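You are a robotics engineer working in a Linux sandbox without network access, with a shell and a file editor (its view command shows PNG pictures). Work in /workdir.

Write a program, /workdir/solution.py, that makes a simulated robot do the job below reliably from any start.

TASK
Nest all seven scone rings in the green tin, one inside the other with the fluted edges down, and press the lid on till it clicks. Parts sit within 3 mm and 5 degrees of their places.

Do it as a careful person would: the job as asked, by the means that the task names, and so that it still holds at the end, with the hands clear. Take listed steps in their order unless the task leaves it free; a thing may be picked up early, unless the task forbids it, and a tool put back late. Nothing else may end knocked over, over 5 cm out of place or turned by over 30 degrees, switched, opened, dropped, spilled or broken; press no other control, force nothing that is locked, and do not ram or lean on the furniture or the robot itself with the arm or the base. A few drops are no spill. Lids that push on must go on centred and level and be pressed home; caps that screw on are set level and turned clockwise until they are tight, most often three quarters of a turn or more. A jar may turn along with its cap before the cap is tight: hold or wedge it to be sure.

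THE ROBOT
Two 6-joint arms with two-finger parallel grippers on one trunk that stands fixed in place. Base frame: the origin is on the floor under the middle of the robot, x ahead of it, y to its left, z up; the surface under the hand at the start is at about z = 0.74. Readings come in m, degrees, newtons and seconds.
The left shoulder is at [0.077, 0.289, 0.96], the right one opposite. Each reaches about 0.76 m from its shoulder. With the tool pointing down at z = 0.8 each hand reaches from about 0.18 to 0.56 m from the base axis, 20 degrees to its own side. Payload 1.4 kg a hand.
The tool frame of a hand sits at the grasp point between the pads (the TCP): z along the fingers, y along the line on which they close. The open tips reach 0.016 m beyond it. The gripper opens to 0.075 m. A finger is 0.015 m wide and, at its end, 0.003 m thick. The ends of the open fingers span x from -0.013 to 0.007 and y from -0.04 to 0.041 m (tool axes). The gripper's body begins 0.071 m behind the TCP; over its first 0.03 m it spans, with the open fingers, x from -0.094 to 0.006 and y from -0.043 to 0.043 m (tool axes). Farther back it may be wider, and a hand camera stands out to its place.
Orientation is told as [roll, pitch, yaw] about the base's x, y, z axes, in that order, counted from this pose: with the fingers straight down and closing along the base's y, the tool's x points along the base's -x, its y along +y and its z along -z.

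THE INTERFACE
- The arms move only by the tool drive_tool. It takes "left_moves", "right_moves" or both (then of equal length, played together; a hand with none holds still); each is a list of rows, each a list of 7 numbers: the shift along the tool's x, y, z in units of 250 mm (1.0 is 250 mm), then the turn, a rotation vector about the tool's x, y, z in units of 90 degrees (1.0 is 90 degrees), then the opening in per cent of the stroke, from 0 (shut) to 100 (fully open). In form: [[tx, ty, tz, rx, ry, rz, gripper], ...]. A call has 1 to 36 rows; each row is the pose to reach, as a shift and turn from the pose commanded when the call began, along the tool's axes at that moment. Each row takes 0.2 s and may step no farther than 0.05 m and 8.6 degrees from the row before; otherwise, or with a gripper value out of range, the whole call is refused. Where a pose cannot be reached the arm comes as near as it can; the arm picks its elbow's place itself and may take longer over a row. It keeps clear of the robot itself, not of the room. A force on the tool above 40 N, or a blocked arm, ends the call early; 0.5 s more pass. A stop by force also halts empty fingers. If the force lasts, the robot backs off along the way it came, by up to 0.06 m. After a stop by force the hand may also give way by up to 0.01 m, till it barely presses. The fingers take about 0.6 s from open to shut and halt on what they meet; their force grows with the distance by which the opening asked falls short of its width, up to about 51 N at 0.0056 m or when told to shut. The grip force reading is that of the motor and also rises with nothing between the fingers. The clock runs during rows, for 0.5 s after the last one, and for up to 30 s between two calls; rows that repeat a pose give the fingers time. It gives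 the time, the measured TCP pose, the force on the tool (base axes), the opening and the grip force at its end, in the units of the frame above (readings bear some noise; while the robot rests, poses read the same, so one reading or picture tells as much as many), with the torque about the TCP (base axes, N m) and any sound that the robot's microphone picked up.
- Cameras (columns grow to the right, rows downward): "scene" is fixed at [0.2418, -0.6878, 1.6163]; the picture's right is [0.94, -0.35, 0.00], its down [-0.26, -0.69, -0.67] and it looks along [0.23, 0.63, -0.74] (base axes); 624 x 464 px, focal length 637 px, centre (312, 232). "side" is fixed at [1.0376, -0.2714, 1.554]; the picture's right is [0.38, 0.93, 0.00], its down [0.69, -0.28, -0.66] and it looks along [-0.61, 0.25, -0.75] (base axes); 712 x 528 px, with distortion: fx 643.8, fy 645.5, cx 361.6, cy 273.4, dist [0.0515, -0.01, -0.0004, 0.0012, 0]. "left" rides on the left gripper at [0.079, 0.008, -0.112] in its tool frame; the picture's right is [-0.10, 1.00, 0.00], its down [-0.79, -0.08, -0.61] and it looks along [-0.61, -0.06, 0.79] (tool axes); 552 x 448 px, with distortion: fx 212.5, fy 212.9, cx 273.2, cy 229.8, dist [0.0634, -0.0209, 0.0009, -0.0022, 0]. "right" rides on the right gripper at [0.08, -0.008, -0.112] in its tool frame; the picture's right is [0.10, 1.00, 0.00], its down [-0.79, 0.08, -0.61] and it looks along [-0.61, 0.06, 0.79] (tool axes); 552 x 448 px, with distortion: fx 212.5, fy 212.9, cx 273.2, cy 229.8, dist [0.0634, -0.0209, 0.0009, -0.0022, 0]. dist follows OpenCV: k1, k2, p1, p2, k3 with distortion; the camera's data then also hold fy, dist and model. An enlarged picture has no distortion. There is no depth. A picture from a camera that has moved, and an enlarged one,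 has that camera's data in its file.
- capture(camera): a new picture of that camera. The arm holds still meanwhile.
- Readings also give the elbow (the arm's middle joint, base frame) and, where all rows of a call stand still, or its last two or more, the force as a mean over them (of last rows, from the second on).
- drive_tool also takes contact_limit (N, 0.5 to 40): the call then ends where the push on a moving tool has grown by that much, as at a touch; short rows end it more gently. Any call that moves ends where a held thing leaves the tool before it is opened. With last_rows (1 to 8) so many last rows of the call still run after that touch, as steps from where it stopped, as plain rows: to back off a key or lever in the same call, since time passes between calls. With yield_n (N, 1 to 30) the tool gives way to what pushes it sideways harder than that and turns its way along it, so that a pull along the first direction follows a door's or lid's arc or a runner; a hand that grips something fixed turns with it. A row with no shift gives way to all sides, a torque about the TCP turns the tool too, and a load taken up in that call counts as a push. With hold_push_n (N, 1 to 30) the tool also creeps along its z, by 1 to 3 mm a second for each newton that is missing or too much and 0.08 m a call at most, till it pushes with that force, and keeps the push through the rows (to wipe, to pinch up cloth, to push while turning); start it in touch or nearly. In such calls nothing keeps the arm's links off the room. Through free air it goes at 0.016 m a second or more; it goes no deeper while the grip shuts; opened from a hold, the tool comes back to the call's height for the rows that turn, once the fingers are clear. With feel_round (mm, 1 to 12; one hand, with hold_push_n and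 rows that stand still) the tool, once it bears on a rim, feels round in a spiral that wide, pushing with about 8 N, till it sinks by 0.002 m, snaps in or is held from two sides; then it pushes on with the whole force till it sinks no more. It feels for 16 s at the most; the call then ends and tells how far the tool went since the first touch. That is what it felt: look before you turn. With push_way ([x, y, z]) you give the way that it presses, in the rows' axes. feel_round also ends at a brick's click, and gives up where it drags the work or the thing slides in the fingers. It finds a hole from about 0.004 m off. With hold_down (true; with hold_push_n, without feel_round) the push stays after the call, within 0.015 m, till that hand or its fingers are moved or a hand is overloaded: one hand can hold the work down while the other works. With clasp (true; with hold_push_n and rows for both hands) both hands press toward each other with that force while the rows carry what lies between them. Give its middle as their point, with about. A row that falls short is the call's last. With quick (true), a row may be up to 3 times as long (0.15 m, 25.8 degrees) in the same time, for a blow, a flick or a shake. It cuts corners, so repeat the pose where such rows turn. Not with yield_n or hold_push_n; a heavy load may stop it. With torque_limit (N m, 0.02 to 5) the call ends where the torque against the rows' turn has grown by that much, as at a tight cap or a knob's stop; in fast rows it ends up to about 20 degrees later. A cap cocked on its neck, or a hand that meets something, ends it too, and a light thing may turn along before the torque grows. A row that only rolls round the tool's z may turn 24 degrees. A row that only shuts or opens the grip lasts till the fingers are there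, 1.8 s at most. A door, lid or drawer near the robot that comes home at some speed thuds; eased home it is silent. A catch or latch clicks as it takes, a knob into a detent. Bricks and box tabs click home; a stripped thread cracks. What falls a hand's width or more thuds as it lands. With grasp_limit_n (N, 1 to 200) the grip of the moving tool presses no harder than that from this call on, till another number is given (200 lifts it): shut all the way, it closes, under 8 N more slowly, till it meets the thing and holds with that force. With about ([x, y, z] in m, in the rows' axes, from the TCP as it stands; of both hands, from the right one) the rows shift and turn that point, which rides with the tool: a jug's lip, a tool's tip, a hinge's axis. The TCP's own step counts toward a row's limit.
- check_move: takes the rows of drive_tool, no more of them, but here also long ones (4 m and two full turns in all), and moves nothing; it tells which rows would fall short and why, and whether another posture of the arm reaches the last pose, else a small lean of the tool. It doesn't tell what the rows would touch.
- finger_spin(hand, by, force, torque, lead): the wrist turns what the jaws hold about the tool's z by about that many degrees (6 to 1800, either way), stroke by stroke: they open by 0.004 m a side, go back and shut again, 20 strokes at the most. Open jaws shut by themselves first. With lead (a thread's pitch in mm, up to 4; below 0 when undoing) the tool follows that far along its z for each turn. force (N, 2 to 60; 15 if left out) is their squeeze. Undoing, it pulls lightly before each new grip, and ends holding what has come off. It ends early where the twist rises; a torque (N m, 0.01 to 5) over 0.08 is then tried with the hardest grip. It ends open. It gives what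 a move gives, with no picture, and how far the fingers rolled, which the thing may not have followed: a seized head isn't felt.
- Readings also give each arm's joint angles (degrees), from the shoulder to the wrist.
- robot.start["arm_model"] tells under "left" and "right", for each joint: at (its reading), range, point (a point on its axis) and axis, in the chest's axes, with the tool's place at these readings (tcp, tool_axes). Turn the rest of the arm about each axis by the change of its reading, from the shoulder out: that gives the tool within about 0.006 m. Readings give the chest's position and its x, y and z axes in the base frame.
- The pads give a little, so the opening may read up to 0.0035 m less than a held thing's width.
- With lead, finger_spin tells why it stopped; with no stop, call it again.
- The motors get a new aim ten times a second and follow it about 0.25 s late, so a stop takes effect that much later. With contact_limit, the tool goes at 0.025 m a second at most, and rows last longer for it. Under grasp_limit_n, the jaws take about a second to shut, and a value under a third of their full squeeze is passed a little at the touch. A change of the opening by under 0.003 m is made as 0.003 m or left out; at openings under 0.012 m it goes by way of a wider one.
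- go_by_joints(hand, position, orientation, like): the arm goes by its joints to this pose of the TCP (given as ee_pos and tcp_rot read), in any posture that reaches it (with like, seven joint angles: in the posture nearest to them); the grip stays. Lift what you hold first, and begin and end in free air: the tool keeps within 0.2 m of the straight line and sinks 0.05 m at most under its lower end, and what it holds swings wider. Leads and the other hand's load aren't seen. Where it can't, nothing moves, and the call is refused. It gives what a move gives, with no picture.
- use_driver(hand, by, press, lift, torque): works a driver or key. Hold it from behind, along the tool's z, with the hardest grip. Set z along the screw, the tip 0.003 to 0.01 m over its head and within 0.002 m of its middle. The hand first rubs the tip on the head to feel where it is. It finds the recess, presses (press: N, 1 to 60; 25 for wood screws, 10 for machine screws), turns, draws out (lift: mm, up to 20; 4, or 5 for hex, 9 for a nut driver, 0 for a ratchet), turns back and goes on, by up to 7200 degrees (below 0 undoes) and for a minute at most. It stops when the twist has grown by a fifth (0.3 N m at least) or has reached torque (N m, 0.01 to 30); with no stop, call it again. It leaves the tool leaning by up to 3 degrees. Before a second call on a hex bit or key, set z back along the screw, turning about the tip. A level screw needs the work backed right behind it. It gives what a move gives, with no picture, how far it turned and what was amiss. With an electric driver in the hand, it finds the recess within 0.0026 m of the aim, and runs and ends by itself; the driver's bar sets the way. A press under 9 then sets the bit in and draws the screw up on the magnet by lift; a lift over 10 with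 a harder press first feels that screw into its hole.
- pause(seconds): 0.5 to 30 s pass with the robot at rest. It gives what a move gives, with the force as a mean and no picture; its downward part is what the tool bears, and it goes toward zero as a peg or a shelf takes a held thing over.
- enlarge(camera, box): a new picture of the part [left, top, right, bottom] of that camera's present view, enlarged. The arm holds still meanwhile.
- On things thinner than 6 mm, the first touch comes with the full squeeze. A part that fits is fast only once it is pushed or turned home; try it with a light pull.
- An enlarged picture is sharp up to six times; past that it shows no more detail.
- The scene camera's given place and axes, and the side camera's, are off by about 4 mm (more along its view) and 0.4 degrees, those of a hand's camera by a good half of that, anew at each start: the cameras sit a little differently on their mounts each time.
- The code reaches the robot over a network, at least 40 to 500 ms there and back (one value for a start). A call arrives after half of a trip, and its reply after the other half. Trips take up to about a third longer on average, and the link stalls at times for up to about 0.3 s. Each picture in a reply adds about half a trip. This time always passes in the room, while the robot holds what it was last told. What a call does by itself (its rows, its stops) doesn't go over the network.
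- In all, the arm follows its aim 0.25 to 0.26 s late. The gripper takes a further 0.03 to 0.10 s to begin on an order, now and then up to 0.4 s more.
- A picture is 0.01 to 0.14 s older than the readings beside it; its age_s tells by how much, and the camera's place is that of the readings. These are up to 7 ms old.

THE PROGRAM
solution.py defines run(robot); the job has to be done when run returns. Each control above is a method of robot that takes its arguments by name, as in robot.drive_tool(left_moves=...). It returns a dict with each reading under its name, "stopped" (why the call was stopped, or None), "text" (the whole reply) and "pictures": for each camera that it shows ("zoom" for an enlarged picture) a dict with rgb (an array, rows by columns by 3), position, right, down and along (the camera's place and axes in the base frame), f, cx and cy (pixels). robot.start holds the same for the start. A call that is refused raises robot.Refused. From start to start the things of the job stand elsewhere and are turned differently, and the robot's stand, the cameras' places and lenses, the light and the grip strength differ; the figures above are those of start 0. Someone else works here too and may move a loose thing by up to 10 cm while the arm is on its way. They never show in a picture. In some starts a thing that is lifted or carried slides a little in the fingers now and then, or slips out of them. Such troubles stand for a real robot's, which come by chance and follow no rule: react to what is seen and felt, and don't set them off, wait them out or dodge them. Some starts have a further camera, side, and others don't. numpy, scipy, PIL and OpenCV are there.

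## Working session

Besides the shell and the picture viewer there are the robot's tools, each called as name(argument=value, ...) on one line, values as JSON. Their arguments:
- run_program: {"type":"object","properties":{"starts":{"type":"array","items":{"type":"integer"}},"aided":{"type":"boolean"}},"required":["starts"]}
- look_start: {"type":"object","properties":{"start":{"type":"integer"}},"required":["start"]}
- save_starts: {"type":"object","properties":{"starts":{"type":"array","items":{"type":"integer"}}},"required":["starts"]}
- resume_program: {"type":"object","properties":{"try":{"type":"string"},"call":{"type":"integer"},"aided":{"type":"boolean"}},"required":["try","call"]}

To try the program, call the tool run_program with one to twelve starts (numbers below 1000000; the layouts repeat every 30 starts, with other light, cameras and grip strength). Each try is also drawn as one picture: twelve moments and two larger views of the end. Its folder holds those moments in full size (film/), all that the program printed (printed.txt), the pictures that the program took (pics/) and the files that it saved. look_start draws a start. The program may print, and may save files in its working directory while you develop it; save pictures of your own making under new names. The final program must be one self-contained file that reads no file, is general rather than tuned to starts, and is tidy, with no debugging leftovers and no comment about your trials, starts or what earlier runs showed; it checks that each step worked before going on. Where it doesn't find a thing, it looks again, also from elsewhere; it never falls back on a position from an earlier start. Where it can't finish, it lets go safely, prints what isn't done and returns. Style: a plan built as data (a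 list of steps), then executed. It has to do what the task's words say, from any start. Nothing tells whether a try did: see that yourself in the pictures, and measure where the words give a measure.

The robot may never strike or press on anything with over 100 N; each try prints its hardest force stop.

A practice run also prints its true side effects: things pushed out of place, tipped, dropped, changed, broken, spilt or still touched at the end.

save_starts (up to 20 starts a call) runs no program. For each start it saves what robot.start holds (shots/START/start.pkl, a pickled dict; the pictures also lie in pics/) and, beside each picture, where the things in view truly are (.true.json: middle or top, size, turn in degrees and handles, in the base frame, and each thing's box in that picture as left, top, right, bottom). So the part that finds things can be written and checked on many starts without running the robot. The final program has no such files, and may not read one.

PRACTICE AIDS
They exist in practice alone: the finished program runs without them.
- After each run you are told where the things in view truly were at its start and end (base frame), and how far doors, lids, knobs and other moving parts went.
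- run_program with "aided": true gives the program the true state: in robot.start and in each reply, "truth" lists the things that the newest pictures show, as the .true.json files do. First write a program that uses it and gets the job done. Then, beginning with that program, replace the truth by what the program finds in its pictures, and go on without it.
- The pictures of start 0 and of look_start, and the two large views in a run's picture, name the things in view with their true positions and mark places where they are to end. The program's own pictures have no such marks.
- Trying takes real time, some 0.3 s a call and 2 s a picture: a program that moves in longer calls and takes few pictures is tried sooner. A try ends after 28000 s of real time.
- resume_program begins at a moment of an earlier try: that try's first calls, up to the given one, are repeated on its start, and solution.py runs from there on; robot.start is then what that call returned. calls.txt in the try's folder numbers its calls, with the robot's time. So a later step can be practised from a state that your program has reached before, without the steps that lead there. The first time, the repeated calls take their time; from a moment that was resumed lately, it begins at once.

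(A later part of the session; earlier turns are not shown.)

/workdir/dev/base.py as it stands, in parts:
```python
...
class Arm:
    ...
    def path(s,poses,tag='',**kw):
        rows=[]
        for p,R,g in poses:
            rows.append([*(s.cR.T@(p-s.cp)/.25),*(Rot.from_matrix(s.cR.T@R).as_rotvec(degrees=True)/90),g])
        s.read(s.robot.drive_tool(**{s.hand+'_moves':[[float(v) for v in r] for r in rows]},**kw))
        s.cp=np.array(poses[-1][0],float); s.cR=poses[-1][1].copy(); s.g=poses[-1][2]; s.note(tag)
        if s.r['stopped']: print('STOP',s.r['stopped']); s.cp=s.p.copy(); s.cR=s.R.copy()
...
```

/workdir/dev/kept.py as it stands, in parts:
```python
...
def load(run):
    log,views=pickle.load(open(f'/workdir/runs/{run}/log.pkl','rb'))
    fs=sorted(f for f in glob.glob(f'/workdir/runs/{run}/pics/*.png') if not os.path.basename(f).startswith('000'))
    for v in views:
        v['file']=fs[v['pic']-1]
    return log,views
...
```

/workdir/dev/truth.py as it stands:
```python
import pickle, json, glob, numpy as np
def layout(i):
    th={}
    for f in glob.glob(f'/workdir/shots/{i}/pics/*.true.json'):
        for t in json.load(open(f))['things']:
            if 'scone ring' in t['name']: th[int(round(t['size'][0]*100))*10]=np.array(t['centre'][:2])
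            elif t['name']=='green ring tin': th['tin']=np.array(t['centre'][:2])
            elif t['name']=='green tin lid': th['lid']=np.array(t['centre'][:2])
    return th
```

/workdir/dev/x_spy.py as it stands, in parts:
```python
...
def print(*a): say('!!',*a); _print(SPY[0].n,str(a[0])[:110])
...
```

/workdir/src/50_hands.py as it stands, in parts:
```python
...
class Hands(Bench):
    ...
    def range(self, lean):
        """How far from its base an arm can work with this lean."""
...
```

```bash
cd /workdir && cat src/50_hands.py src/60_job.py src/90_run.py; cat dev/x_steer.py dev/x_spy.py mk.sh
```

```text
# ------------------------------------------------------------------------------------------------ handling the parts

CARRY = 58 * MM
WIDEST_ACROSS = 62 * MM
LEANS = np.arange(12, 44, 2) * DEG
LEAST_LID_LEAN = 20 * DEG


class Grasp:
    """One way to take a part: a lid by its knob, a narrow ring across, a wide one by its wall on the given side.

    `hold` is the part's pose in the tool's frame; `grip_height` is how far over its foot the lowest fingertip is.
    """

    def __init__(self, arm, part, lean, side, deep=False):
        self.arm, self.part, self.support = arm, part, 0.0
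        self.by_wall = part.kind != "lid" and 2 * part.radius > WIDEST_ACROSS
        if part.kind == "lid":
            self.width, self.opening, waist, tips = KNOB_WIDTH, 45 * MM, 26 * MM, 16 * MM
        else:
            self.width = 2 * RIM if self.by_wall else 2 * part.radius
            self.opening = self.width + (14 if self.by_wall else 12) * MM
            waist, tips = part.rim[1], part.height - (12 if deep else 8 if self.by_wall else 7) * MM
        self.across = side * part.rim[0] * self.by_wall
        axes = tool_axes(0, -lean)
        front, back = (finger_corners(0, 1, FINGER_HEIGHTS[:2])[corners] @ axes.T for corners in ([0, 4], [0, 2, 6]))
        middle = np.mean([np.interp(front[0, 2] + waist - tips, edge[:, 2], edge[:, 0]) for edge in (front, back)])
        self.hold = inverse(frame([-middle, self.across, tips - front[0, 2]], axes))

    @property
    def grip_height(self):
        return apply(inverse(self.hold), FINGERTIP)[2]

    def tool(self, foot):
        """The tool's pose that has the part upright at this point."""
        return self.arm.upright(foot) @ inverse(self.hold)

    def closed_on_it(self):
        return max(self.width - 4.5 * MM, 0.2 * MM) < self.arm.gap < self.width + 2 * MM

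    def note_hold(self, view, before):
        """Measures how the part hangs once it is lifted; `before` is its pose in the tool's frame as the fingers shut."""
        guess = view.tool @ frame(UP * 0 + [0, self.hold[1, 3] - before[1, 3], 0]) @ before
        seen = sight(view, self.part, guess, 6 * MM, 4 * MM, 2 * DEG)
        if seen.support < 0.75 * ENOUGH_SUPPORT[self.part.kind]:
            raise Trouble(f"{self.part.name} does not show between the fingers")
        pose = sharpen(view, self.part, seen.pose, 2 * DEG)
        if self.part.kind == "ring" and not self.by_wall:
            rim, earlier = (apply(body, UP * self.part.rim[1]) for body in (pose, guess))
            ray = unit(rim - view.pose[:3, 3])
            pose = moved(pose, 0.75 * ray * (earlier - rim)[2] / ray[2])
        self.hold = inverse(view.tool) @ pose
        self.support = refine(view, self.part, pose, MM, DEG, windows=(1, 0.7)).support

    def check_hold(self, view):
        """Makes sure that the part still hangs as it did, and masks it in the view."""
        seen = refine(view, self.part, view.tool @ self.hold, MM, DEG, windows=(1.5, 1, 0.7))
        if not self.closed_on_it() or seen.support < 0.55 * self.support:
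            raise Trouble(f"{self.part.name} has slipped")
        self.part.hide(view, view.tool @ self.hold)


def close_in(arm, measure, stages):
    """Steers down to the pose that measure() gives, through (height over it, sideways tolerance) stages in mm."""
    goal = measure()
    for height, tolerance in np.array(stages) * MM:
        for leniency in (1, 1, 1.3, 1.6, 2):
            arm.steer(moved(goal, UP * height))
            goal = measure()
            miss = difference(moved(goal, UP * height), arm.pose)
            if length(miss[:2]) < tolerance * leniency and abs(miss[2]) < (tolerance + MM) * leniency:
                break
        else:
            raise Trouble(f"the {arm.name} hand does not settle where it should")


class Hands(Bench):
    """Picks parts up and puts them down."""

    def __init__(self, robot):
        super().__init__(robot)
        self.held = None
        self.ranges = np.array([self.range(lean) for lean in LEANS])

    def range(self, lean):
        """How far from its base an arm can work with this lean."""
        arm, near, far = self.arms[0], 0.35, FARTHEST
        while far - near > 2 * MM:
            middle = (near + far) / 2
            fits = all(arm.reaches(arm.polar(middle, 0, TABLE + z, lean)) for z in (0.035, 0.11))
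            near, far = (middle, far) if fits else (near, middle)
        return near - 3 * MM

    def lean(self, arm, part, *places):
        """The least lean with which the arm handles the part at all these places; infinite if there is none."""
        distance = np.max([length(place - arm.base) for place in places], axis=0)
        lean = np.r_[LEANS, np.inf][np.searchsorted(self.ranges, distance)]
        return np.maximum(lean, LEAST_LID_LEAN * (part is self.lid))

    def pick(self, arm, part, lean, deep=False):
        self.use(arm)
        foot = np.r_[part.place, TABLE]
        leftward = arm.upright(foot)[:2, 1]
        side = max((arm.side, -arm.side), key=lambda side: min(self.room(part, part.place + 0.02 * side * leftward), 5 * MM))
        grasp = Grasp(arm, part, lean, side, deep)
        clearance = (part.height - grasp.grip_height) / MM
        self.travel(arm, grasp.tool(foot + UP * (clearance + 40) * MM), grasp.opening)
        sightings = []

        def measure():
            last = sightings[-1][1].point if sightings else foot
            reach = 10 * MM if sightings else 22 * MM
            view = arm.inspect(part.bounds(frame(last), reach))
            seen = sight(view, part, arm.upright(last), reach, 4 * MM if sightings else 12 * MM)
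            if seen.support < ENOUGH_SUPPORT[part.kind]:
                raise Trouble(f"{part.name} is no longer where it was")
            seen.pose = sharpen(view, part, seen.pose, 0.8 * DEG)
            sightings.append((view, seen))
            return grasp.tool(seen.point)

        close_in(arm, measure, [(clearance + 22, 6), (clearance + 6, 2.5), (3, 3), (0, 1.5)])
        view, seen = sightings[-1]
        part.place, self.held = seen.point[:2], grasp
        arm.grip(0)
        if not grasp.closed_on_it():
            raise Trouble(f"the fingers missed {part.name}")
        arm.steer(grasp.tool(seen.point + UP * CARRY))
        grasp.note_hold(arm.inspect(part.bounds(arm.pose @ grasp.hold)), inverse(view.tool) @ seen.pose)
        return grasp

    def carry(self, grasp, place, height=CARRY):
        arm = grasp.arm
        if (arm.pose @ grasp.hold)[2, 3] < TABLE + CARRY - 8 * MM:
            arm.steer(grasp.tool(np.r_[(arm.pose @ grasp.hold)[:2, 3], TABLE + CARRY]))
        arm.go(grasp.tool(np.r_[place, TABLE + height]), pace=0.03)

    def let_go(self, grasp, wider):
        """Opens the fingers by so much and lifts them clear."""
        grasp.arm.grip(grasp.arm.gap + wider)
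        self.held = None
        grasp.arm.nudge(UP * (grasp.part.height - grasp.grip_height + 22 * MM))

    def put_down(self, grasp, place):
        arm, part = grasp.arm, grasp.part
        self.carry(grasp, place)
        part.place = place
        for height in (20 * MM, 6 * MM, -7 * MM):
            arm.steer(grasp.tool(np.r_[place, TABLE + height]))
        self.let_go(grasp, 10 * MM)

    def stopover(self, part, arm, most_lean):
        """A free spot among the parts that this arm reaches, from which a hand takes the part to the tin most upright."""
        hull = cv2.convexHull(np.float32(self.bare))
        spots = np.array([spot for spot in itertools.product(np.arange(0.2, 0.7, 0.01), np.arange(-0.6, 0.7, 0.01))
                          if cv2.pointPolygonTest(hull, spot, True) > -0.02])
        spots = spots[(self.room(part, spots) > 15 * MM) & (self.lean(arm, part, spots) <= most_lean)
                      & (length(spots - arm.base) > 0.38)]
        if not len(spots):
            raise Trouble(f"there is no room to put {part.name} down")
        onward = np.min([self.lean(other, part, spots, np.tile(self.tin.place, (len(spots), 1))) for other in self.arms], axis=0)
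        cost = (onward / DEG + self.lean(arm, part, spots) / (4 * DEG) + length(spots - part.place) / 0.05
                - np.minimum(self.room(part, spots), 0.04) / (3 * MM))
        return spots[cost.argmin()]
# -------------------------------------------------------------------------------------------------------- the job

MOST_LEAN_AT_TIN = 30 * DEG
TIP_CLEARANCE = 2.5 * MM
HARDEST_PRESS = 37.0


class Job(Hands):
    """Fills the tin and shuts it. `nested` has each ring in the tin with its offset from the middle."""

    def __init__(self, robot):
        super().__init__(robot)
        self.nested = {}
        self.lost = None

    def fetch(self, part):
        """Picks a part up with a hand that can bring it to the tin, by way of a stopover if need be."""
        if self.lost is part:
            self.find(part)
        self.lost = part
        for _ in range(3):
            arm = min(self.arms, key=lambda arm: (self.lean(arm, part, part.place, self.tin.place), length(self.tin.place - arm.base)))
            lean = self.lean(arm, part, part.place, self.tin.place)
            if lean <= max(MOST_LEAN_AT_TIN, self.lean(self.nearest_arm(self.tin.place), part, self.tin.place)) < np.inf:
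                return self.pick(arm, part, lean)
            arm = self.nearest_arm(part.place)
            if self.lean(arm, part, part.place) > LEANS[-1]:
                raise Trouble(f"{part.name} is out of reach")
            spot = self.stopover(part, arm, max(self.lean(arm, part, part.place), MOST_LEAN_AT_TIN))
            self.put_down(self.pick(arm, part, self.lean(arm, part, part.place, spot), deep=True), spot)
        raise Trouble(f"no hand can take {part.name} to the tin")

    def view_tin(self, arm, last, grasp=None, newcomer=None):
        """A sighting of the tin with the rings in it, near the last one if there was one."""
        foot = last.point if last else np.r_[self.tin.place, TABLE]
        points = self.tin.bounds(frame(foot), 6 * MM if last else 20 * MM)
        if grasp:
            points = np.vstack([points, grasp.part.bounds(arm.pose @ grasp.hold, 4 * MM)])
        view = arm.inspect(points)
        if grasp:
            grasp.check_hold(view)
        if last:
            seen = refine(view, self.tin, frame(foot), 3 * MM, windows=(4, 2.5, 1.5, 1))
        else:
            seen = sight(view, self.tin, frame(foot), 22 * MM, 12 * MM)
        inside = {ring: (offset, 0.5 * MM) for ring, offset in self.nested.items()}
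        seen = refine(view, self.tin, seen.pose, 2 * MM, inside={**inside, **(newcomer or {})}, windows=(2, 1.5, 1, 0.7))
        if seen.support < ENOUGH_SUPPORT["tin"]:
            raise Trouble("the tin is not where it was")
        self.tin.place = seen.point[:2]
        return seen

    def nest(self, ring):
        grasp = self.fetch(ring)
        arm = grasp.arm
        self.carry(grasp, self.tin.place)
        outer = next(reversed(self.nested), None)
        mouth = TIN_FLOOR + outer.height if outer else self.tin.height
        release = mouth + TIP_CLEARANCE - grasp.grip_height
        middle = self.nested[outer] / 3 if outer else np.zeros(2)
        sightings = [None]

        def measure():
            sightings.append(self.view_tin(arm, sightings[-1], grasp))
            return grasp.tool(sightings[-1].point + np.r_[middle, release])

        entry = (mouth - release) / MM
        close_in(arm, measure, [(entry + 10, 3), (entry + 3, 1), (entry - 6, 2), (6, 1.5), (0, 0.7)])
        self.let_go(grasp, 6 * MM)
        seen = self.view_tin(arm, sightings[-1], newcomer={ring: (middle, 2 * MM)})
        if seen.inside[ring][1] < 0.35:
            raise Trouble(f"{ring.name} is not seated in the tin")
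        self.standing.remove(ring)
        self.nested = {each: offset for each, (offset, _) in seen.inside.items()}

    def shut(self):
        grasp = self.fetch(self.lid)
        arm = grasp.arm
        self.carry(grasp, self.tin.place, CARRY + 25 * MM)
        sightings = [None]

        def measure():
            sightings.append(self.view_tin(arm, sightings[-1], grasp))
            return grasp.tool(sightings[-1].point + UP * self.tin.height)

        close_in(arm, measure, [(25, 4), (10, 2), (3, 0.7)])
        start, clicked = arm.pose[:3, 3], False
        for _ in range(30):
            arm.nudge(np.r_[0.7 * (start - arm.pose[:3, 3])[:2], -3 * MM])
            clicked = "snap" in str(arm.reply.get("heard"))
            if clicked or arm.force[2] > HARDEST_PRESS:
                break
        arm.nudge(UP * (arm.reading[2, 3] - arm.aim[2, 3]))
        self.let_go(grasp, 16 * MM)
        if not clicked:
            raise Trouble("the lid did not click")
        arm.inspect(self.lid.bounds(moved(sightings[-1].pose, UP * 0.02), 0.02))

    def back_off(self):
        """After trouble: stands what is still in the hand back where it came from."""
        grasp, self.held = self.held, None
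        if grasp and grasp.closed_on_it():
            self.put_down(grasp, grasp.part.place)
        elif grasp:
            self.let_go(grasp, 0)
# ------------------------------------------------------------------------------------------------------- the plan

ATTEMPTS = 4


def make_plan(job):
    """The steps in their order, each as (what it does, its method, the method's arguments)."""
    return [("look over the table", job.look_over, ()),
            ("make sure of each part's place", job.find_all, ()),
            *[(f"nest {ring.name}", job.nest, (ring,)) for ring in job.rings],
            ("press the lid on", job.shut, ()),
            ("take the hands clear", job.park_both, ())]


def succeeds(job, name, action, arguments=()):
    try:
        action(*arguments)
        return True
    except (Trouble, job.robot.Refused) as trouble:
        print(f"Could not {name}: {trouble}.")
        return False


def run(robot):
    job = Job(robot)
    plan = make_plan(job)
    for index, step in enumerate(plan):
        for _ in range(ATTEMPTS):
            if succeeds(job, *step):
                break
            succeeds(job, "back off", job.back_off)
        else:
            succeeds(job, "take the hands clear", job.park_both)
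            print("Not done: " + "; ".join(name for name, _, _ in plan[index:]) + ".")
            return
    print("All seven rings are nested in the tin and the lid has clicked on.")

import pickle
SLACK = np.array([0.14, 0.33, 0.08, 0.15, 0.23, 0.16]) * DEG
LEAST_STEP = np.array([0.1, 0.6, 0, 0, 0, 0.5]) * DEG
def steer2(self, goal, point, least=LEAST_STEP, slack=SLACK, rowlen=0.008, hold=1, lead=True):
    model = self.chain(self.joints + self.offsets)[0]
    target = goal @ inverse(self.pose) @ model @ frame(point)
    free = np.ones(6, bool)
    for _ in range(2):
        step = np.zeros(6)
        for _ in range(4):
            reached, jacobian = self.chain(self.joints + self.offsets + step)
            jacobian[:3] += np.cross(jacobian[3:].T, reached[:3, :3] @ point).T
            weights = np.array([1, 1, 0.5, 0.04, 0.04, 0.02])
            step[free] += np.linalg.lstsq(jacobian[:, free] * weights[:, None], difference(target, reached @ frame(point)) * weights)[0]
        free &= np.abs(step) >= least
    lag = slack * np.tanh(step / (0.1 * DEG))
    fix = inverse(self.chain(self.joints)[0]) @ self.reading
    count = 2 + int(length(difference(goal, self.pose)[:3]) / rowlen)
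    before = self.joints; r0=self.reading
    e0 = np.linalg.solve(self.chain(self.joints)[1], difference(self.aim, self.reading))
    aims = [self.chain(self.joints + (lag if lead else e0 + (lag - e0) * share) + step * share)[0] @ fix for share in np.arange(1, count + 1) / count]
    self.drive(aims + aims[-1:] * hold)
    return dict(step=step/DEG, lag=lag/DEG, e0=e0/DEG, dq=(self.joints-before)/DEG, e=np.linalg.solve(self.chain(self.joints)[1], difference(self.aim, self.reading))/DEG,q=self.joints/DEG)
def run(robot):
    try: run2(robot)
    except Exception as e: print(repr(e))
def run2(robot):
    rng=np.random.default_rng(int(abs(robot.start['left_ee_pos'][0])*1e4)); out=[]
    arms={n:Arm(robot,n) for n in ('left','right')}
    arms['left'].go(arms['left'].polar(.2,0,.96))
    arm=arms['right']; point=np.array([0,0,.035])
    variants=dict(old=None,new={},slow=dict(rowlen=.003),ramp=dict(lead=False),nohold=dict(hold=0),j1=dict(least=np.array([.25,.8,0,0,0,.5])*DEG))
    for dist,lean in ((.545,22),(.48,12),(.38,12)):
        arm.go(arm.polar(.35,15*DEG,.93,lean*DEG),opening=0)
        for name,kw in variants.items():
            ang=rng.uniform(10,20)*DEG; d=dist+rng.uniform(-.01,0)
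            arm.go(arm.polar(d+rng.uniform(-.08,0),ang+rng.uniform(-.2,.2),.885,lean*DEG),arm.polar(d,ang,.885,lean*DEG))
            for i,h in enumerate([50,43,43,34,25,16,12,12]):
                goal=arm.polar(d,ang,.825+h*MM,lean*DEG); info={}
                if kw is None: arm.steer(goal)
                else: info=steer2(arm,goal,point,**kw)
                miss=difference(arm.pose@frame(point),goal@frame(point)); Z=turn(UP*ang)
                out.append(dict(dist=dist,name=name,i=i,miss=np.r_[miss[:3]@Z*1000,miss[3:]@Z/DEG],**info))
    pickle.dump(out,open('steer.pkl','wb'))


# ---- dev wrapper
import pickle,sys,time,traceback
np.set_printoptions(precision=1,suppress=True,linewidth=200)
def things(truth):
    th={}
    for t in truth or []:
        if 'scone ring' in t['name']: th[int(round(max(t['size'][:2])*100))*10]=t
        elif t['name']=='green ring tin': th['tin']=t
        elif t['name']=='green tin lid': th['lid']=t
    return th
class Spy:
    def __init__(s,robot): s._r=robot; s.start=robot.start; s.Refused=robot.Refused; s.n=0; s.pics=0; s.truth=things(robot.start.get('truth')); s.log=[]; s.lines=[]; s.views=[]
    def __getattr__(s,k):
        f=getattr(s._r,k)
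        def g(**kw):
            r=f(**kw); s.n+=1; s.pics+=len(r.get('pictures',{}))
            if r.get('pictures'): s.truth.update(things(r.get('truth')))
            for p in r.get('pictures',{}).values(): p['n']=s.pics
            s.log.append((s.n,k,kw,{**{a:b for a,b in r.items() if a not in('pictures',)},'pictures':{c:{a:b for a,b in p.items() if a!='rgb'} for c,p in r.get('pictures',{}).items()}}))
            return r
        return g
SPY=[None]
def say(*a): SPY[0].lines.append('%3d '%SPY[0].n+' '.join(str(x) for x in a))
key=lambda p: p.kind if p.kind!='ring' else round(p.radius*2000)
def true(p):
    t=SPY[0].truth.get(key(p)); return np.array(t['centre']) if t else np.full(3,np.nan)
def wrap(cls,name,after):
    f=getattr(cls,name)
    def g(*a,**k):
        r=f(*a,**k); after(r,*a,**k); return r
    setattr(cls,name,g)
def keep(view,**kw): SPY[0].views.append(dict(call=SPY[0].n,pic=view.picture.get('n'),meta={k:v for k,v in view.picture.items() if k!='rgb'},pose=view.pose,tool=view.tool,truth=dict(SPY[0].truth),**kw))
_sight=sight
def sight(view,part,guess,*a,**k):
    s=_sight(view,part,guess,*a,**k); who=sys._getframe(1).f_code.co_name
    say('  sight',who,key(part),'sup %.2f'%s.support,'d',(s.point-guess[:3,3])*1000,'z %.1f'%((s.point[2]-TABLE)*1000),'tilt',s.pose[:2,2]/DEG,'vs true',(s.point-true(part))[:2]*1000)
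    keep(view,tag=who,k=key(part),guess=guess,found=s.pose,args=a); return s
def _tin(s,job,arm,last,grasp=None,newcomer=None):
    o=''
    if grasp:
        h=arm.pose@grasp.hold; c=apply(h,UP*grasp.part.height/2)-apply(s.pose,UP*.02); t=true(grasp.part)-true(job.tin)
        o='foot %s err %s tilt %s/%s'%((h[:3,3]-s.point)*1000,(c-t)*1000,h[:2,2]/DEG,SPY[0].truth.get(key(grasp.part),{}).get('tilt'))
    else: o=' '.join('%d:%s/%s(%.2f)'%(key(r),f*1000,(true(r)-true(job.tin))[:2]*1000,u) for r,(f,u) in s.inside.items())
    say('  tin sup %.2f z %.1f'%(s.support,(s.point[2]-TABLE)*1000),'tilt',s.pose[:2,2]/DEG,o)
wrap(Job,'view_tin',_tin)
wrap(Arm,'learn',lambda r,arm,*a: say('  learn',arm.name,arm.offsets/DEG))
wrap(Bench,'calibrate',lambda r,b,arm: say('calibrated',arm.name,(arm.mount@inverse(arm.given_mount))[:3,3]*1000))
wrap(Hands,'pick',lambda g,b,arm,part,lean,deep=False: say('picked',key(part),arm.name,'lean %.0f gap %.1f grip_height %.1f sup %.2f'%(lean/DEG,arm.gap*1000,g.grip_height*1000,g.support),'tilt',(arm.pose@g.hold)[:2,2]/DEG))
wrap(Hands,'put_down',lambda r,b,g,place: say('put down',key(g.part),place*1000))
wrap(Arm,'inspect',lambda v,arm,points=None: keep(v,tag='inspect',who=sys._getframe(2).f_code.co_name,gap=arm.gap))
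_run=run; _print=print
def print(*a): say('!!',*a); _print(SPY[0].n,str(a[0])[:110])
def run(robot):
    SPY[0]=robot=Spy(robot)
    try: _run(robot)
    except Exception as e: say('CRASH',traceback.format_exc()); _print('CRASH',repr(e)[:100])
    finally:
        pickle.dump((robot.log,robot.views),open('log.pkl','wb')); open('trace.txt','w').write('\n'.join(robot.lines)+'\n')
#!/bin/sh
# mk.sh [extra files]: builds solution.py from src (plus dev wrappers)
cd /workdir && cat src/*.py "$@" | python -c "
import sys,re
s=sys.stdin.read()
s=re.sub(r'\n+(# -{10,})',r'\n\n\n\1',s)
open('solution.py','w').write(s.rstrip()+'\n')" && python -m py_compile solution.py && rm -rf __pycache__
```

```bash
cd /workdir; cat dev/lib.py; ls dev tmp runs | head -150
```

```text
import glob,sys,pickle,json,os
for f in sorted(glob.glob('/workdir/src/[1-8]*.py')): exec(compile(open(f).read(),f,'exec'))
np.set_printoptions(precision=1,suppress=True,linewidth=200)
sys.path.insert(0,'/workdir/dev')
from truth import layout
class Stub:
    class Refused(Exception): pass
    def __init__(s,i): s.start=pickle.load(open(f'/workdir/shots/{i}/start.pkl','rb'))
def others(i):
    th={}
    for f in glob.glob(f'/workdir/shots/{i}/pics/*.true.json'):
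        for t in json.load(open(f))['things']:
            if 'scone ring' not in t['name'] and 'green' not in t['name']: th[t['name']]=t
    return th
dev:
a1.py
a2.py
a3.py
a4.py
a5.py
a6.py
base.py
c1.py
c2.py
c3.py
c4.py
c5.py
c6.py
c7.py
c8.py
c9.py
e1.py
e2.py
e3.py
e4.py
e5.py
e6.py
e7.py
e8.py
e9.py
errs.py
fine.py
g1.py
g2.py
g3.py
h1.py
h2.py
joints.py
kept.py
lib.py
old_arm.py
old_calibration.py
old_survey.py
picks.py
plot.py
show.py
truth.py
vis0.py
x_common.py
x_fric.py
x_fric2.py
x_spy.py
x_steer.py

runs:
003_start12
004_start15
005_start11
005_start15
006_start15
007_start15
008_start28
009_start28
010_start1
010_start15
010_start2
010_start28
011_start1
011_start15
011_start2
011_start28
012_start1
012_start28
012_start5
012_start7
013_start28
013_start5
014_start2
014_start28
014_start5
014_start9
015_start30
015_start34
016_start30
016_start31
016_start33
016_start34
016_start36
016_start38
016_start40
016_start42
016_start45
016_start49
017_start30
017_start41
017_start58
018_start58
019_start60
019_start62
019_start63
019_start65
019_start66
019_start67
019_start69
019_start70
019_start71
019_start73
019_start74
019_start77
020_start60
020_start73
020_start74
021_start60
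021_start73
021_start74
022_start74
023_start60
023_start67
023_start70
023_start73
023_start74
023_start77

tmp:
005_start11.png
005_start15.png
a.png
b.png
cases.pkl
f1.py
h1.pkl
h1.py
h2.py
h3.py
hints.pkl
j1.png
j1.py
j2.png
j2.py
j3.png
j3.py
lay.py
log.py
m.png
m_scene_0.png
m_scene_10.png
m_scene_20.png
m_side_0.png
m_side_10.png
m_side_20.png
mont.py
moves.py
notes.py
r1.py
```

View /workdir/start0/pics/000_scene.png

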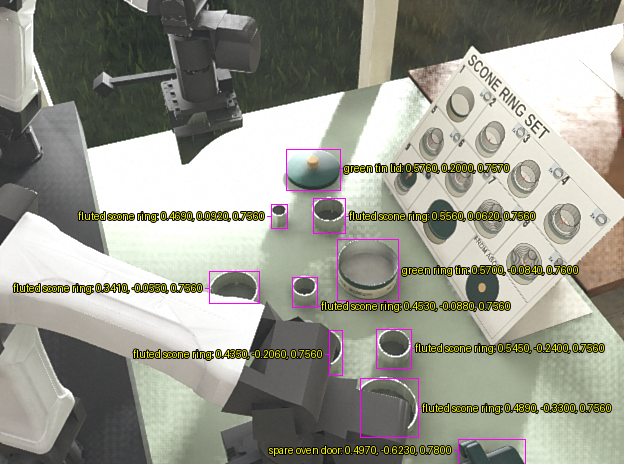

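```bash
cd /workdir && ls runs/019_start69 | head; grep -v -e learn -e 'sight glance' runs/019_start69/trace.txt | grep -n -e '!!' -e picked -e 'put down' | cut -c1-170; cat dev/kept.py dev/picks.py; grep -n -i -e left\ the -e slid -e slip runs/019*/calls.txt | head
```

```text
calls.txt
film
film.png
log.pkl
pics
printed.txt
solution.py
trace.txt
11: 86 picked 90 right lean 28 gap 1.5 grip_height 22.1 sup 0.45 tilt [ 0.6 -1.7]
33:129 !! Could not nest the 80 mm ring: the 80 mm ring does not show between the fingers.
34:135 put down 80 [350.3 221.5]
42:153 !! Could not nest the 80 mm ring: the 80 mm ring does not show between the fingers.
43:159 put down 80 [351.5 222.4]
51:177 !! Could not nest the 80 mm ring: the 80 mm ring does not show between the fingers.
52:183 put down 80 [352.  221.8]
58:198 !! Could not nest the 80 mm ring: the left arm stopped short (stopped in row 6 (left hand): the held thing left the tool; the commanded pose is now the measured on
59:201 !! Not done: nest the 80 mm ring; nest the 70 mm ring; nest the 60 mm ring; nest the 50 mm ring; nest the 40 mm ring; nest the 30 mm ring; press the lid on; take t
import pickle,glob,os,json,numpy as np
from PIL import Image
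def load(run):
    log,views=pickle.load(open(f'/workdir/runs/{run}/log.pkl','rb'))
    fs=sorted(f for f in glob.glob(f'/workdir/runs/{run}/pics/*.png') if not os.path.basename(f).startswith('000'))
    for v in views:
        v['file']=fs[v['pic']-1]
    return log,views
def pic(v):
    return dict(v['meta'],rgb=np.array(Image.open(v['file']).convert('RGB')))
exec(open('/workdir/dev/lib.py').read())
from kept import *
import re
def part_of(k):
    if k=='tin': return Part("the tin", "tin", 51 * MM, 40 * MM, (49.8 * MM, 39.8 * MM))
    if k=='lid': return Part("the lid", "lid", 55 * MM, 33 * MM, (54.5 * MM, 10.5 * MM))
    return scone_ring(k)
def view_of(v):
    V=View(pic(v),v['pose'],v['tool']); V.cover_gripper(v['gap']); return V
def picks(run):
    """each pick that went to the tin: pre views, hold view, tin views"""
    log,views=load(run); out=[]; gap={v['call']:v['gap'] for v in views if v['tag']=='inspect'}
    for v in views: v['gap']=gap.get(v['call'])
    tr=open(f'/workdir/runs/{run}/trace.txt').read()
    for i,v in enumerate(views):
        if v['tag']!='note_hold' or v['k']=='lid': continue
        pre=[]
        for w in views[:i][::-1]:
            if w['tag']=='measure' and w['k']==v['k']: pre.insert(0,w)
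            elif w['tag']!='inspect': break
        tins=[]
        for w in views[i+1:]:
            if w['tag']=='inspect' and w['who']=='view_tin' and abs(w['gap']-v['gap'])<.002: tins.append(w)
            elif w['tag']=='view_tin': first=w
            else: break
        m=re.search(r'%d picked \w+ (\w+) lean (\d+)'%v['call'],tr)
        if len(tins)>=3 and m: out.append(dict(run=run,k=v['k'],pre=pre,hold=v,tins=tins,first=first,arm=m[1],lean=int(m[2])))
    return out
RUNS=[os.path.basename(d) for d in sorted(glob.glob('/workdir/runs/01[89]_*'))]
```

```bash
cd /workdir && cat > tmp/lidk.py <<'E'
import sys; sys.path.insert(0,'dev')
from lib import *
for run in ['019_start62','019_start66','019_start67','019_start60']:
    log,views=pickle.load(open(f'runs/{run}/log.pkl','rb'))
    idx=[i for i,(n,k,kw,r) in enumerate(log) if k=='drive_tool' and max(r['left_ft_force'][2],r['right_ft_force'][2])>15 and i>len(log)*.8]
    print(run)
    for i in range(idx[0]-5,min(idx[0]+12,len(log))):
        n,k,kw,r=log[i]
        if k!='drive_tool': continue
        h=list(kw)[0].split('_')[0]
        print(n,h,np.array(r[h+'_ee_pos'])*1000,np.array(r[h+'_tcp_rot']),'F',np.array(r[h+'_ft_force']),np.array(kw[h+'_moves'][-1][:3])*250,r.get('heard'),r['stopped'])
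print(r.keys())
E
python tmp/lidk.py
```

```text
019_start62
376 left [430.5 121.4 801. ] [ -0.6 -19.4 -23.5] F [-1.2  0.4  8.6] [ 1.7 -0.   2.6] None None
377 left [430.6 121.4 800.3] [ -0.7 -19.7 -23.4] F [-1.   0.8 10. ] [1.7 0.3 2.6] None None
378 left [430.9 121.6 800.2] [ -0.7 -19.8 -23.4] F [ 0.7  0.1 13.1] [1.8 0.3 2.6] None None
379 left [430.9 121.3 799.9] [ -0.7 -20.  -23.4] F [-0.2 -0.2 13.4] [1.9 0.  2.5] None None
380 left [431.  121.6 799.7] [ -0.7 -20.4 -23.4] F [-1.4  0.4 14.5] [2.  0.2 2.5] None None
381 left [430.5 121.5 799. ] [ -0.7 -20.5 -23.4] F [-2.   1.1 15.9] [1.9 0.  2.5] snap None
382 left [430.9 122.  800.5] [ -0.8 -20.6 -23.4] F [ 0.5  0.4 -2.2] [ -9.6  -0.1 -28.1] None None
383 left [429.  122.7 799.5] [ -0.6 -20.2 -23.4] F [ 1.8 -0.8 -0.6] [0. 0. 0.] None None
384 left [422.8 125.9 835.6] [ -0.6 -18.4 -23.4] F [-1.9  0.8 -1.2] [-13.   -0.2 -38.3] None None
386 left [261.6 299.6 965.9] [0.2 1.6 1. ] F [-0.6 -0.3 -1.2] [ 165.6   94.3 -191.3] None None
019_start66
388 left [290.4 140.9 810.9] [ -2.5 -21.3 -34.6] F [-0.5  0.1  0.7] [1.7 0.2 2.5] None None
389 left [291.6 141.  808.3] [ -2.5 -21.5 -34.6] F [-0.7 -1.   1.3] [0.8 0.6 2.9] None None
390 left [291.4 140.4 807.9] [ -2.4 -21.6 -34.8] F [-3.2  1.6  7.5] [1.4 0.1 2.7] None None
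391 left [291.9 141.1 807.5] [ -2.5 -21.6 -34.7] F [-1.8  0.8  9.3] [1.6 0.5 2.6] None None
392 left [292.  140.9 807.1] [ -2.5 -21.7 -34.7] F [-1.4  1.  14.3] [ 1.6 -0.1  2.6] None None
393 left [291.8 141.3 805.9] [ -2.5 -21.8 -34.7] F [-4.4  3.8 15.5] [1.7 0.  2.6] snap None
394 left [292.  141.2 807.4] [ -2.5 -21.8 -34.7] F [-0.7 -0.2  1.9] [ -4.5  -0.5 -11.3] None None
395 left [291.3 141.3 806.6] [ -2.5 -21.9 -34.7] F [ 0.9 -1.1  0.6] [0. 0. 0.] None None
396 left [289.9 143.8 842.5] [ -2.5 -21.2 -34.7] F [ 0.6 -1.4 -1.9] [-14.5  -1.7 -36.9] None None
398 left [265.9 297.2 961.8] [-1.5 -3.2 -0.1] F [-1.6  0.6 -0.6] [  58.1  106.8 -153.4] None None
019_start67Traceback (most recent call last):
  File "/workdir/tmp/lidk.py", line 7, in <module>
    for i in range(idx[0]-5,min(idx[0]+12,len(log))):
                   ~~~^^^
IndexError: list index out of range
```

```bash
cd /workdir && cat > tmp/slip.py <<'E'
import sys; sys.path.insert(0,'dev')
from lib import *
run=sys.argv[1]; a,b=int(sys.argv[2]),int(sys.argv[3])
log,views=pickle.load(open(f'runs/{run}/log.pkl','rb'))
for n,k,kw,r in log:
    if a<=n<=b:
        if k=='drive_tool':
            h=list(kw)[0].split('_')[0]
            print(n,h,'t %.1f'%r['clock'],len(kw[h+'_moves']),np.array(r[h+'_ee_pos'])*1000,np.array(r[h+'_tcp_rot']),'F',np.array(r[h+'_ft_force']),'gap %.1f'%(r[h+'_finger_gap']*1000),r.get('heard'),r['stopped'])
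        else:
            print(n,k,[(t['name'][-10:],np.round(np.array(t['centre'])*1000).tolist(),t.get('tilt')) for t in r.get('truth',[]) if len(sys.argv)>4 and abs(max(t['size'][:2])*1000-int(sys.argv[4]))<4])
E
python tmp/slip.py 019_start69 192 201 80; tail -5 runs/019_start69/printed.txt; grep -l 'left the tool' runs/*/log.pkl; python - <<'E'
import pickle
log,_=pickle.load(open('/workdir/runs/019_start69/log.pkl','rb'))
print([k for k in log[197][3]]); print(log[197][3]['text'][:900])
E
```

```text
192 enlarge [('scone ring', [338.0, 228.0, 756.0], 0)]
193 left t 240.6 3 [344.6 266.3 778.4] [  0.5  -9.5 -13.9] F [-0.2 -0.2  2.1] gap 16.4 None None
194 enlarge [('scone ring', [338.0, 228.0, 756.0], 0)]
195 left t 242.3 2 [344.  265.7 776.4] [  0.5  -9.4 -13.9] F [-1.5  1.3  3.4] gap 16.4 None None
196 enlarge [('scone ring', [338.0, 228.0, 756.0], 0)]
197 left t 244.1 2 [343.7 265.9 776.3] [  0.3  -9.4 -13.8] F [-0.7 -0.8  1.3] gap 1.5 None None
198 left t 246.3 6 [339.8 265.4 830.6] [  0.3  -9.  -13.8] F [-0.4 -0.2 -0.7] gap 0.0 None stopped in row 6 (left hand): the held thing left the tool; the commanded pose is now the measured one
199 left t 247.4 2 [339.8 265.7 830.5] [  0.3  -9.  -13.8] F [-0.1 -0.3  0.4] gap 0.0 None None
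200 left t 248.9 4 [338.4 266.2 856.9] [  0.3  -8.7 -13.8] F [-0.8 -0.5 -2.6] gap 0.0 None None
201 left t 250.9 6 [248.4 302.3 957.1] [0.3 2.9 0.6] F [ 0.2 -0.1 -1. ] gap 0.0 None None
129 Could not nest the 80 mm ring: the 80 mm ring does not show between the fingers.
153 Could not nest the 80 mm ring: the 80 mm ring does not show between the fingers.
177 Could not nest the 80 mm ring: the 80 mm ring does not show between the fingers.
198 Could not nest the 80 mm ring: the left arm stopped short (stopped in row 6 (left hand): the held thing left t
201 Not done: nest the 80 mm ring; nest the 70 mm ring; nest the 60 mm ring; nest the 50 mm ring; nest the 40 mm r
runs/019_start69/log.pkl
['stopped', 'text', 'clock', 'left_ee_pos', 'left_tcp_rot', 'left_ft_force', 'left_wrist_torque', 'left_finger_gap', 'left_grip_force', 'left_joint angles', 'left_elbow', 'right_ee_pos', 'right_tcp_rot', 'right_ft_force', 'right_wrist_torque', 'right_finger_gap', 'right_grip_force', 'right_joint angles', 'right_elbow', "left joints allow a turn about the tool's z of", 'chest position', 'chest axes', 'stopped in row 6 (left hand)', 'truth', 'pictures']
clock: 246.3
left_ee_pos: [0.3398, 0.2654, 0.8306]
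left_tcp_rot: [0.3, -9.0, -13.8]
left_ft_force: [-0.4, -0.2, -0.7]
left_wrist_torque: [0.04, -0.01, -0.01]
left_finger_gap: 0.0
left_grip_force: 36.5
left_joint angles: [7.6, 13.0, 0.0, 125.1, 32.9, 89.3, -6.2]
left_elbow: [0.1391, 0.289, 1.217]
right_ee_pos: [0.2303, -0.3964, 0.9665]
right_tcp_rot: [0.3, 1.0, -29.4]
right_ft_force: [0.7, 0.2, 0.5]
right_wrist_torque: [-0.03, 0.02, -0.01]
right_finger_gap: 0.0071
right_grip_force: 0.1
right_joint angles: [-29.7, -6.1, 0.0, 113.5, 73.5, 89.7, -0.4]
right_elbow: [0.053, -0.2962, 1.2229]
left joints allow a turn about the tool's z of: [110.0, -130.0]
chest position: [-0.0, -0.0001, 0.9598]
chest axes: [[1.0, 0.0, 0.0], [0.0, 1.0, 0.0], [0.0, 0.0, 1.0]]
stopped in row 6 (left hand): the held thing left the tool; the commanded pose is now the measured one
```

View /workdir/runs/019_start69/film.png

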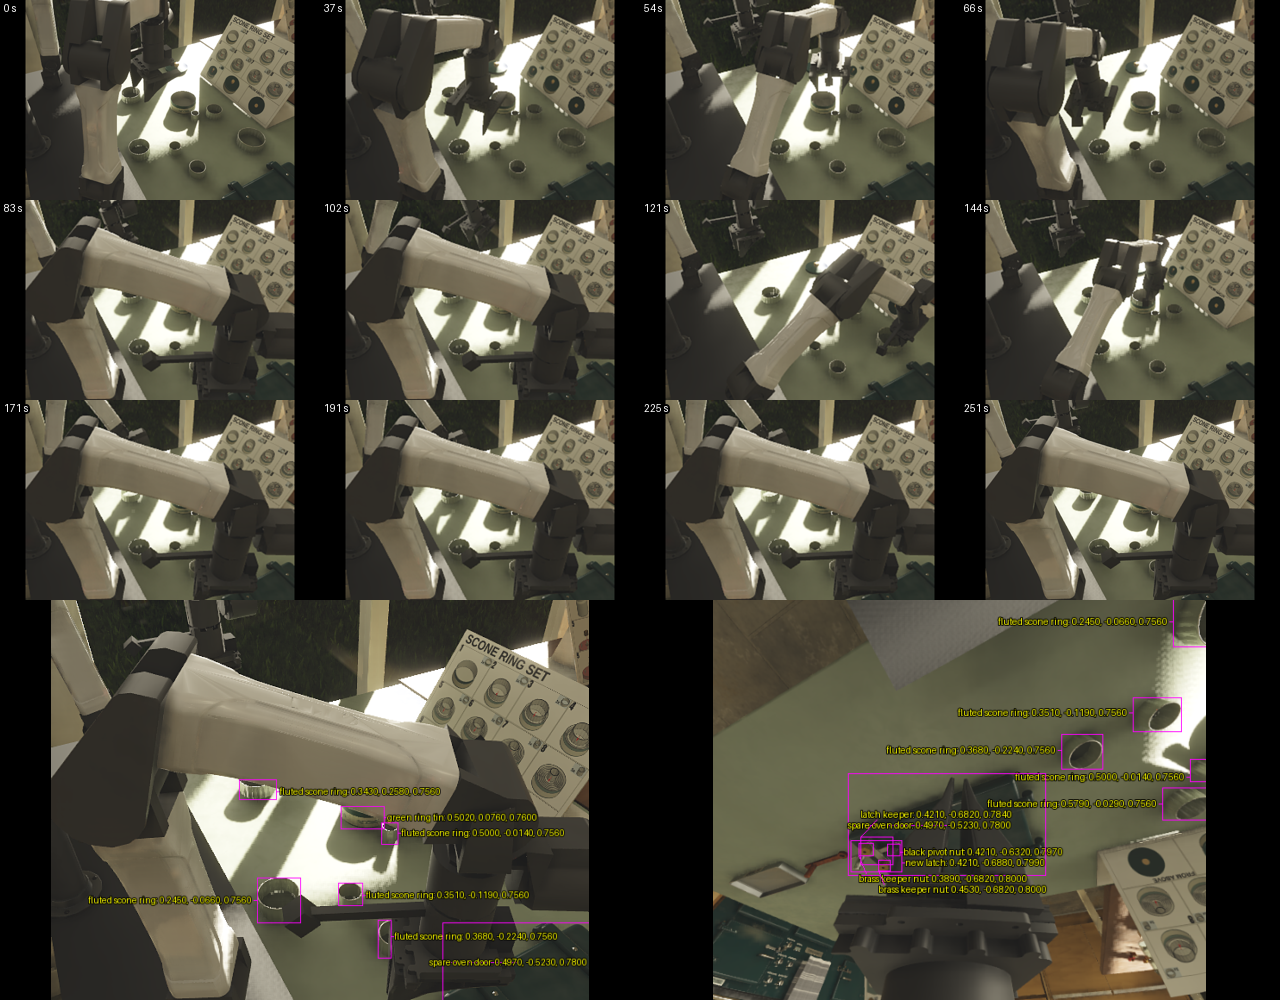

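```bash
cd /workdir && cat dev/joints.py | head -40; cat dev/show.py; python dev/show.py tmp/a.png 3 420 019_start69:125,129,153
```

```text
exec(open('/workdir/dev/lib.py').read())
def table(run):
    """per drive call: n, arm, joints read, joint error aim-reading (deg), step of the aim (deg), step of reading"""
    log,_=pickle.load(open(f'/workdir/runs/{run}/log.pkl','rb'))
    st=Stub(int(run.split('start')[1])%30)
    arms={n:Arm(st,n) for n in('left','right')}
    out=[]; first={}
    for n,k,kw,r in log:
        if k!='drive_tool': continue
        name='left' if 'left_moves' in kw else 'right'; a=arms[name]
        other=arms['right' if name=='left' else 'left']
        if other.name not in first: other.take(r); first[other.name]=other.reading; other.aim=other.reading
        rows=np.array(kw[name+'_moves']); before=a.joints.copy(); aim0=a.aim
        row=rows[-1]; a.take(r)
        a.aim=aim0@frame(row[:3]*.25,turn(row[3:6]*90*DEG))
        bad=r['stopped'] or 'out of reach' in r['text']
        if name not in first or bad: first[name]=1; a.aim=a.reading if bad else None; 
        if a.aim is None: a.aim=a.reading; a.unknown=True; continue
        J=a.chain(a.joints)[1]
        out.append(dict(n=n,arm=name,q=a.joints/DEG,e=np.linalg.solve(J,difference(a.aim,a.reading))/DEG,da=np.linalg.solve(J,difference(a.aim,aim0))/DEG,dq=(a.joints-before)/DEG,rows=len(rows),miss=difference(a.aim,a.reading)[:3]*1000,force=a.force,tau=J.T@np.r_[a.force,r[name+'_wrist_torque']],last=np.linalg.solve(J,difference(a.aim,aim0@frame(rows[max(len(rows)-3,0)][:3]*.25,turn(rows[max(len(rows)-3,0)][3:6]*90*DEG)) if len(rows)>2 else aim0))/DEG,unknown=getattr(a,'unknown',False)))
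    return out
if __name__=='__main__':
    for t in table(sys.argv[1]):
        if int(sys.argv[2])<=t['n']<=int(sys.argv[3]): print(t['n'],t['arm'][0],t['rows'],'q',t['q'],'da',t['da'],'dq',t['dq'],'e',t['e'].round(2),'F',t['force'],'?'*t['unknown'])
"""show.py run out cols width  tag:call ...  draws kept views with the fit"""
exec(open('/workdir/dev/lib.py').read())
from kept import *
def part_of(k):
    if k=='tin': return Part("the tin", "tin", 51 * MM, 40 * MM, (49.8 * MM, 39.8 * MM))
    if k=='lid': return Part("the lid", "lid", 55 * MM, 33 * MM, (54.5 * MM, 10.5 * MM))
    return scone_ring(k)
def draw(v,w):
    V=View(pic(v),v['pose'],v['tool']); im=V.picture['rgb'][...,::-1].copy()
    if 'found' in v:
        p=part_of(v['k'])
        for kind,pts in p.edges(apply(inverse(v['found']),V.pose[:3,3])):
            for x in V.project(apply(v['found'],pts))[::2]: cv2.circle(im,tuple(x.round().astype(int).tolist()),1,(0,0,255),-1)
    im=cv2.resize(im,(w,w*448//552),interpolation=cv2.INTER_AREA); cv2.putText(im,'%s %d %s'%(v['run'],v['call'],v.get('k','')),(4,14),0,.5,(0,255,255),1)
    return im
if __name__=='__main__':
    out,cols,w=sys.argv[1],int(sys.argv[2]),int(sys.argv[3]); ims=[]
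    for a in sys.argv[4:]:
        run,calls=a.split(':'); log,views=load(run)
        for c in calls.split(','):
            v=[v for v in views if v['call']<=int(c)][-1]; v['run']=run[-2:]; ims.append(draw(v,w))
    ims+=[ims[0]*0]*(-len(ims)%cols)
    cv2.imwrite(out,np.vstack([np.hstack(ims[i:i+cols]) for i in range(0,len(ims),cols)]))
```

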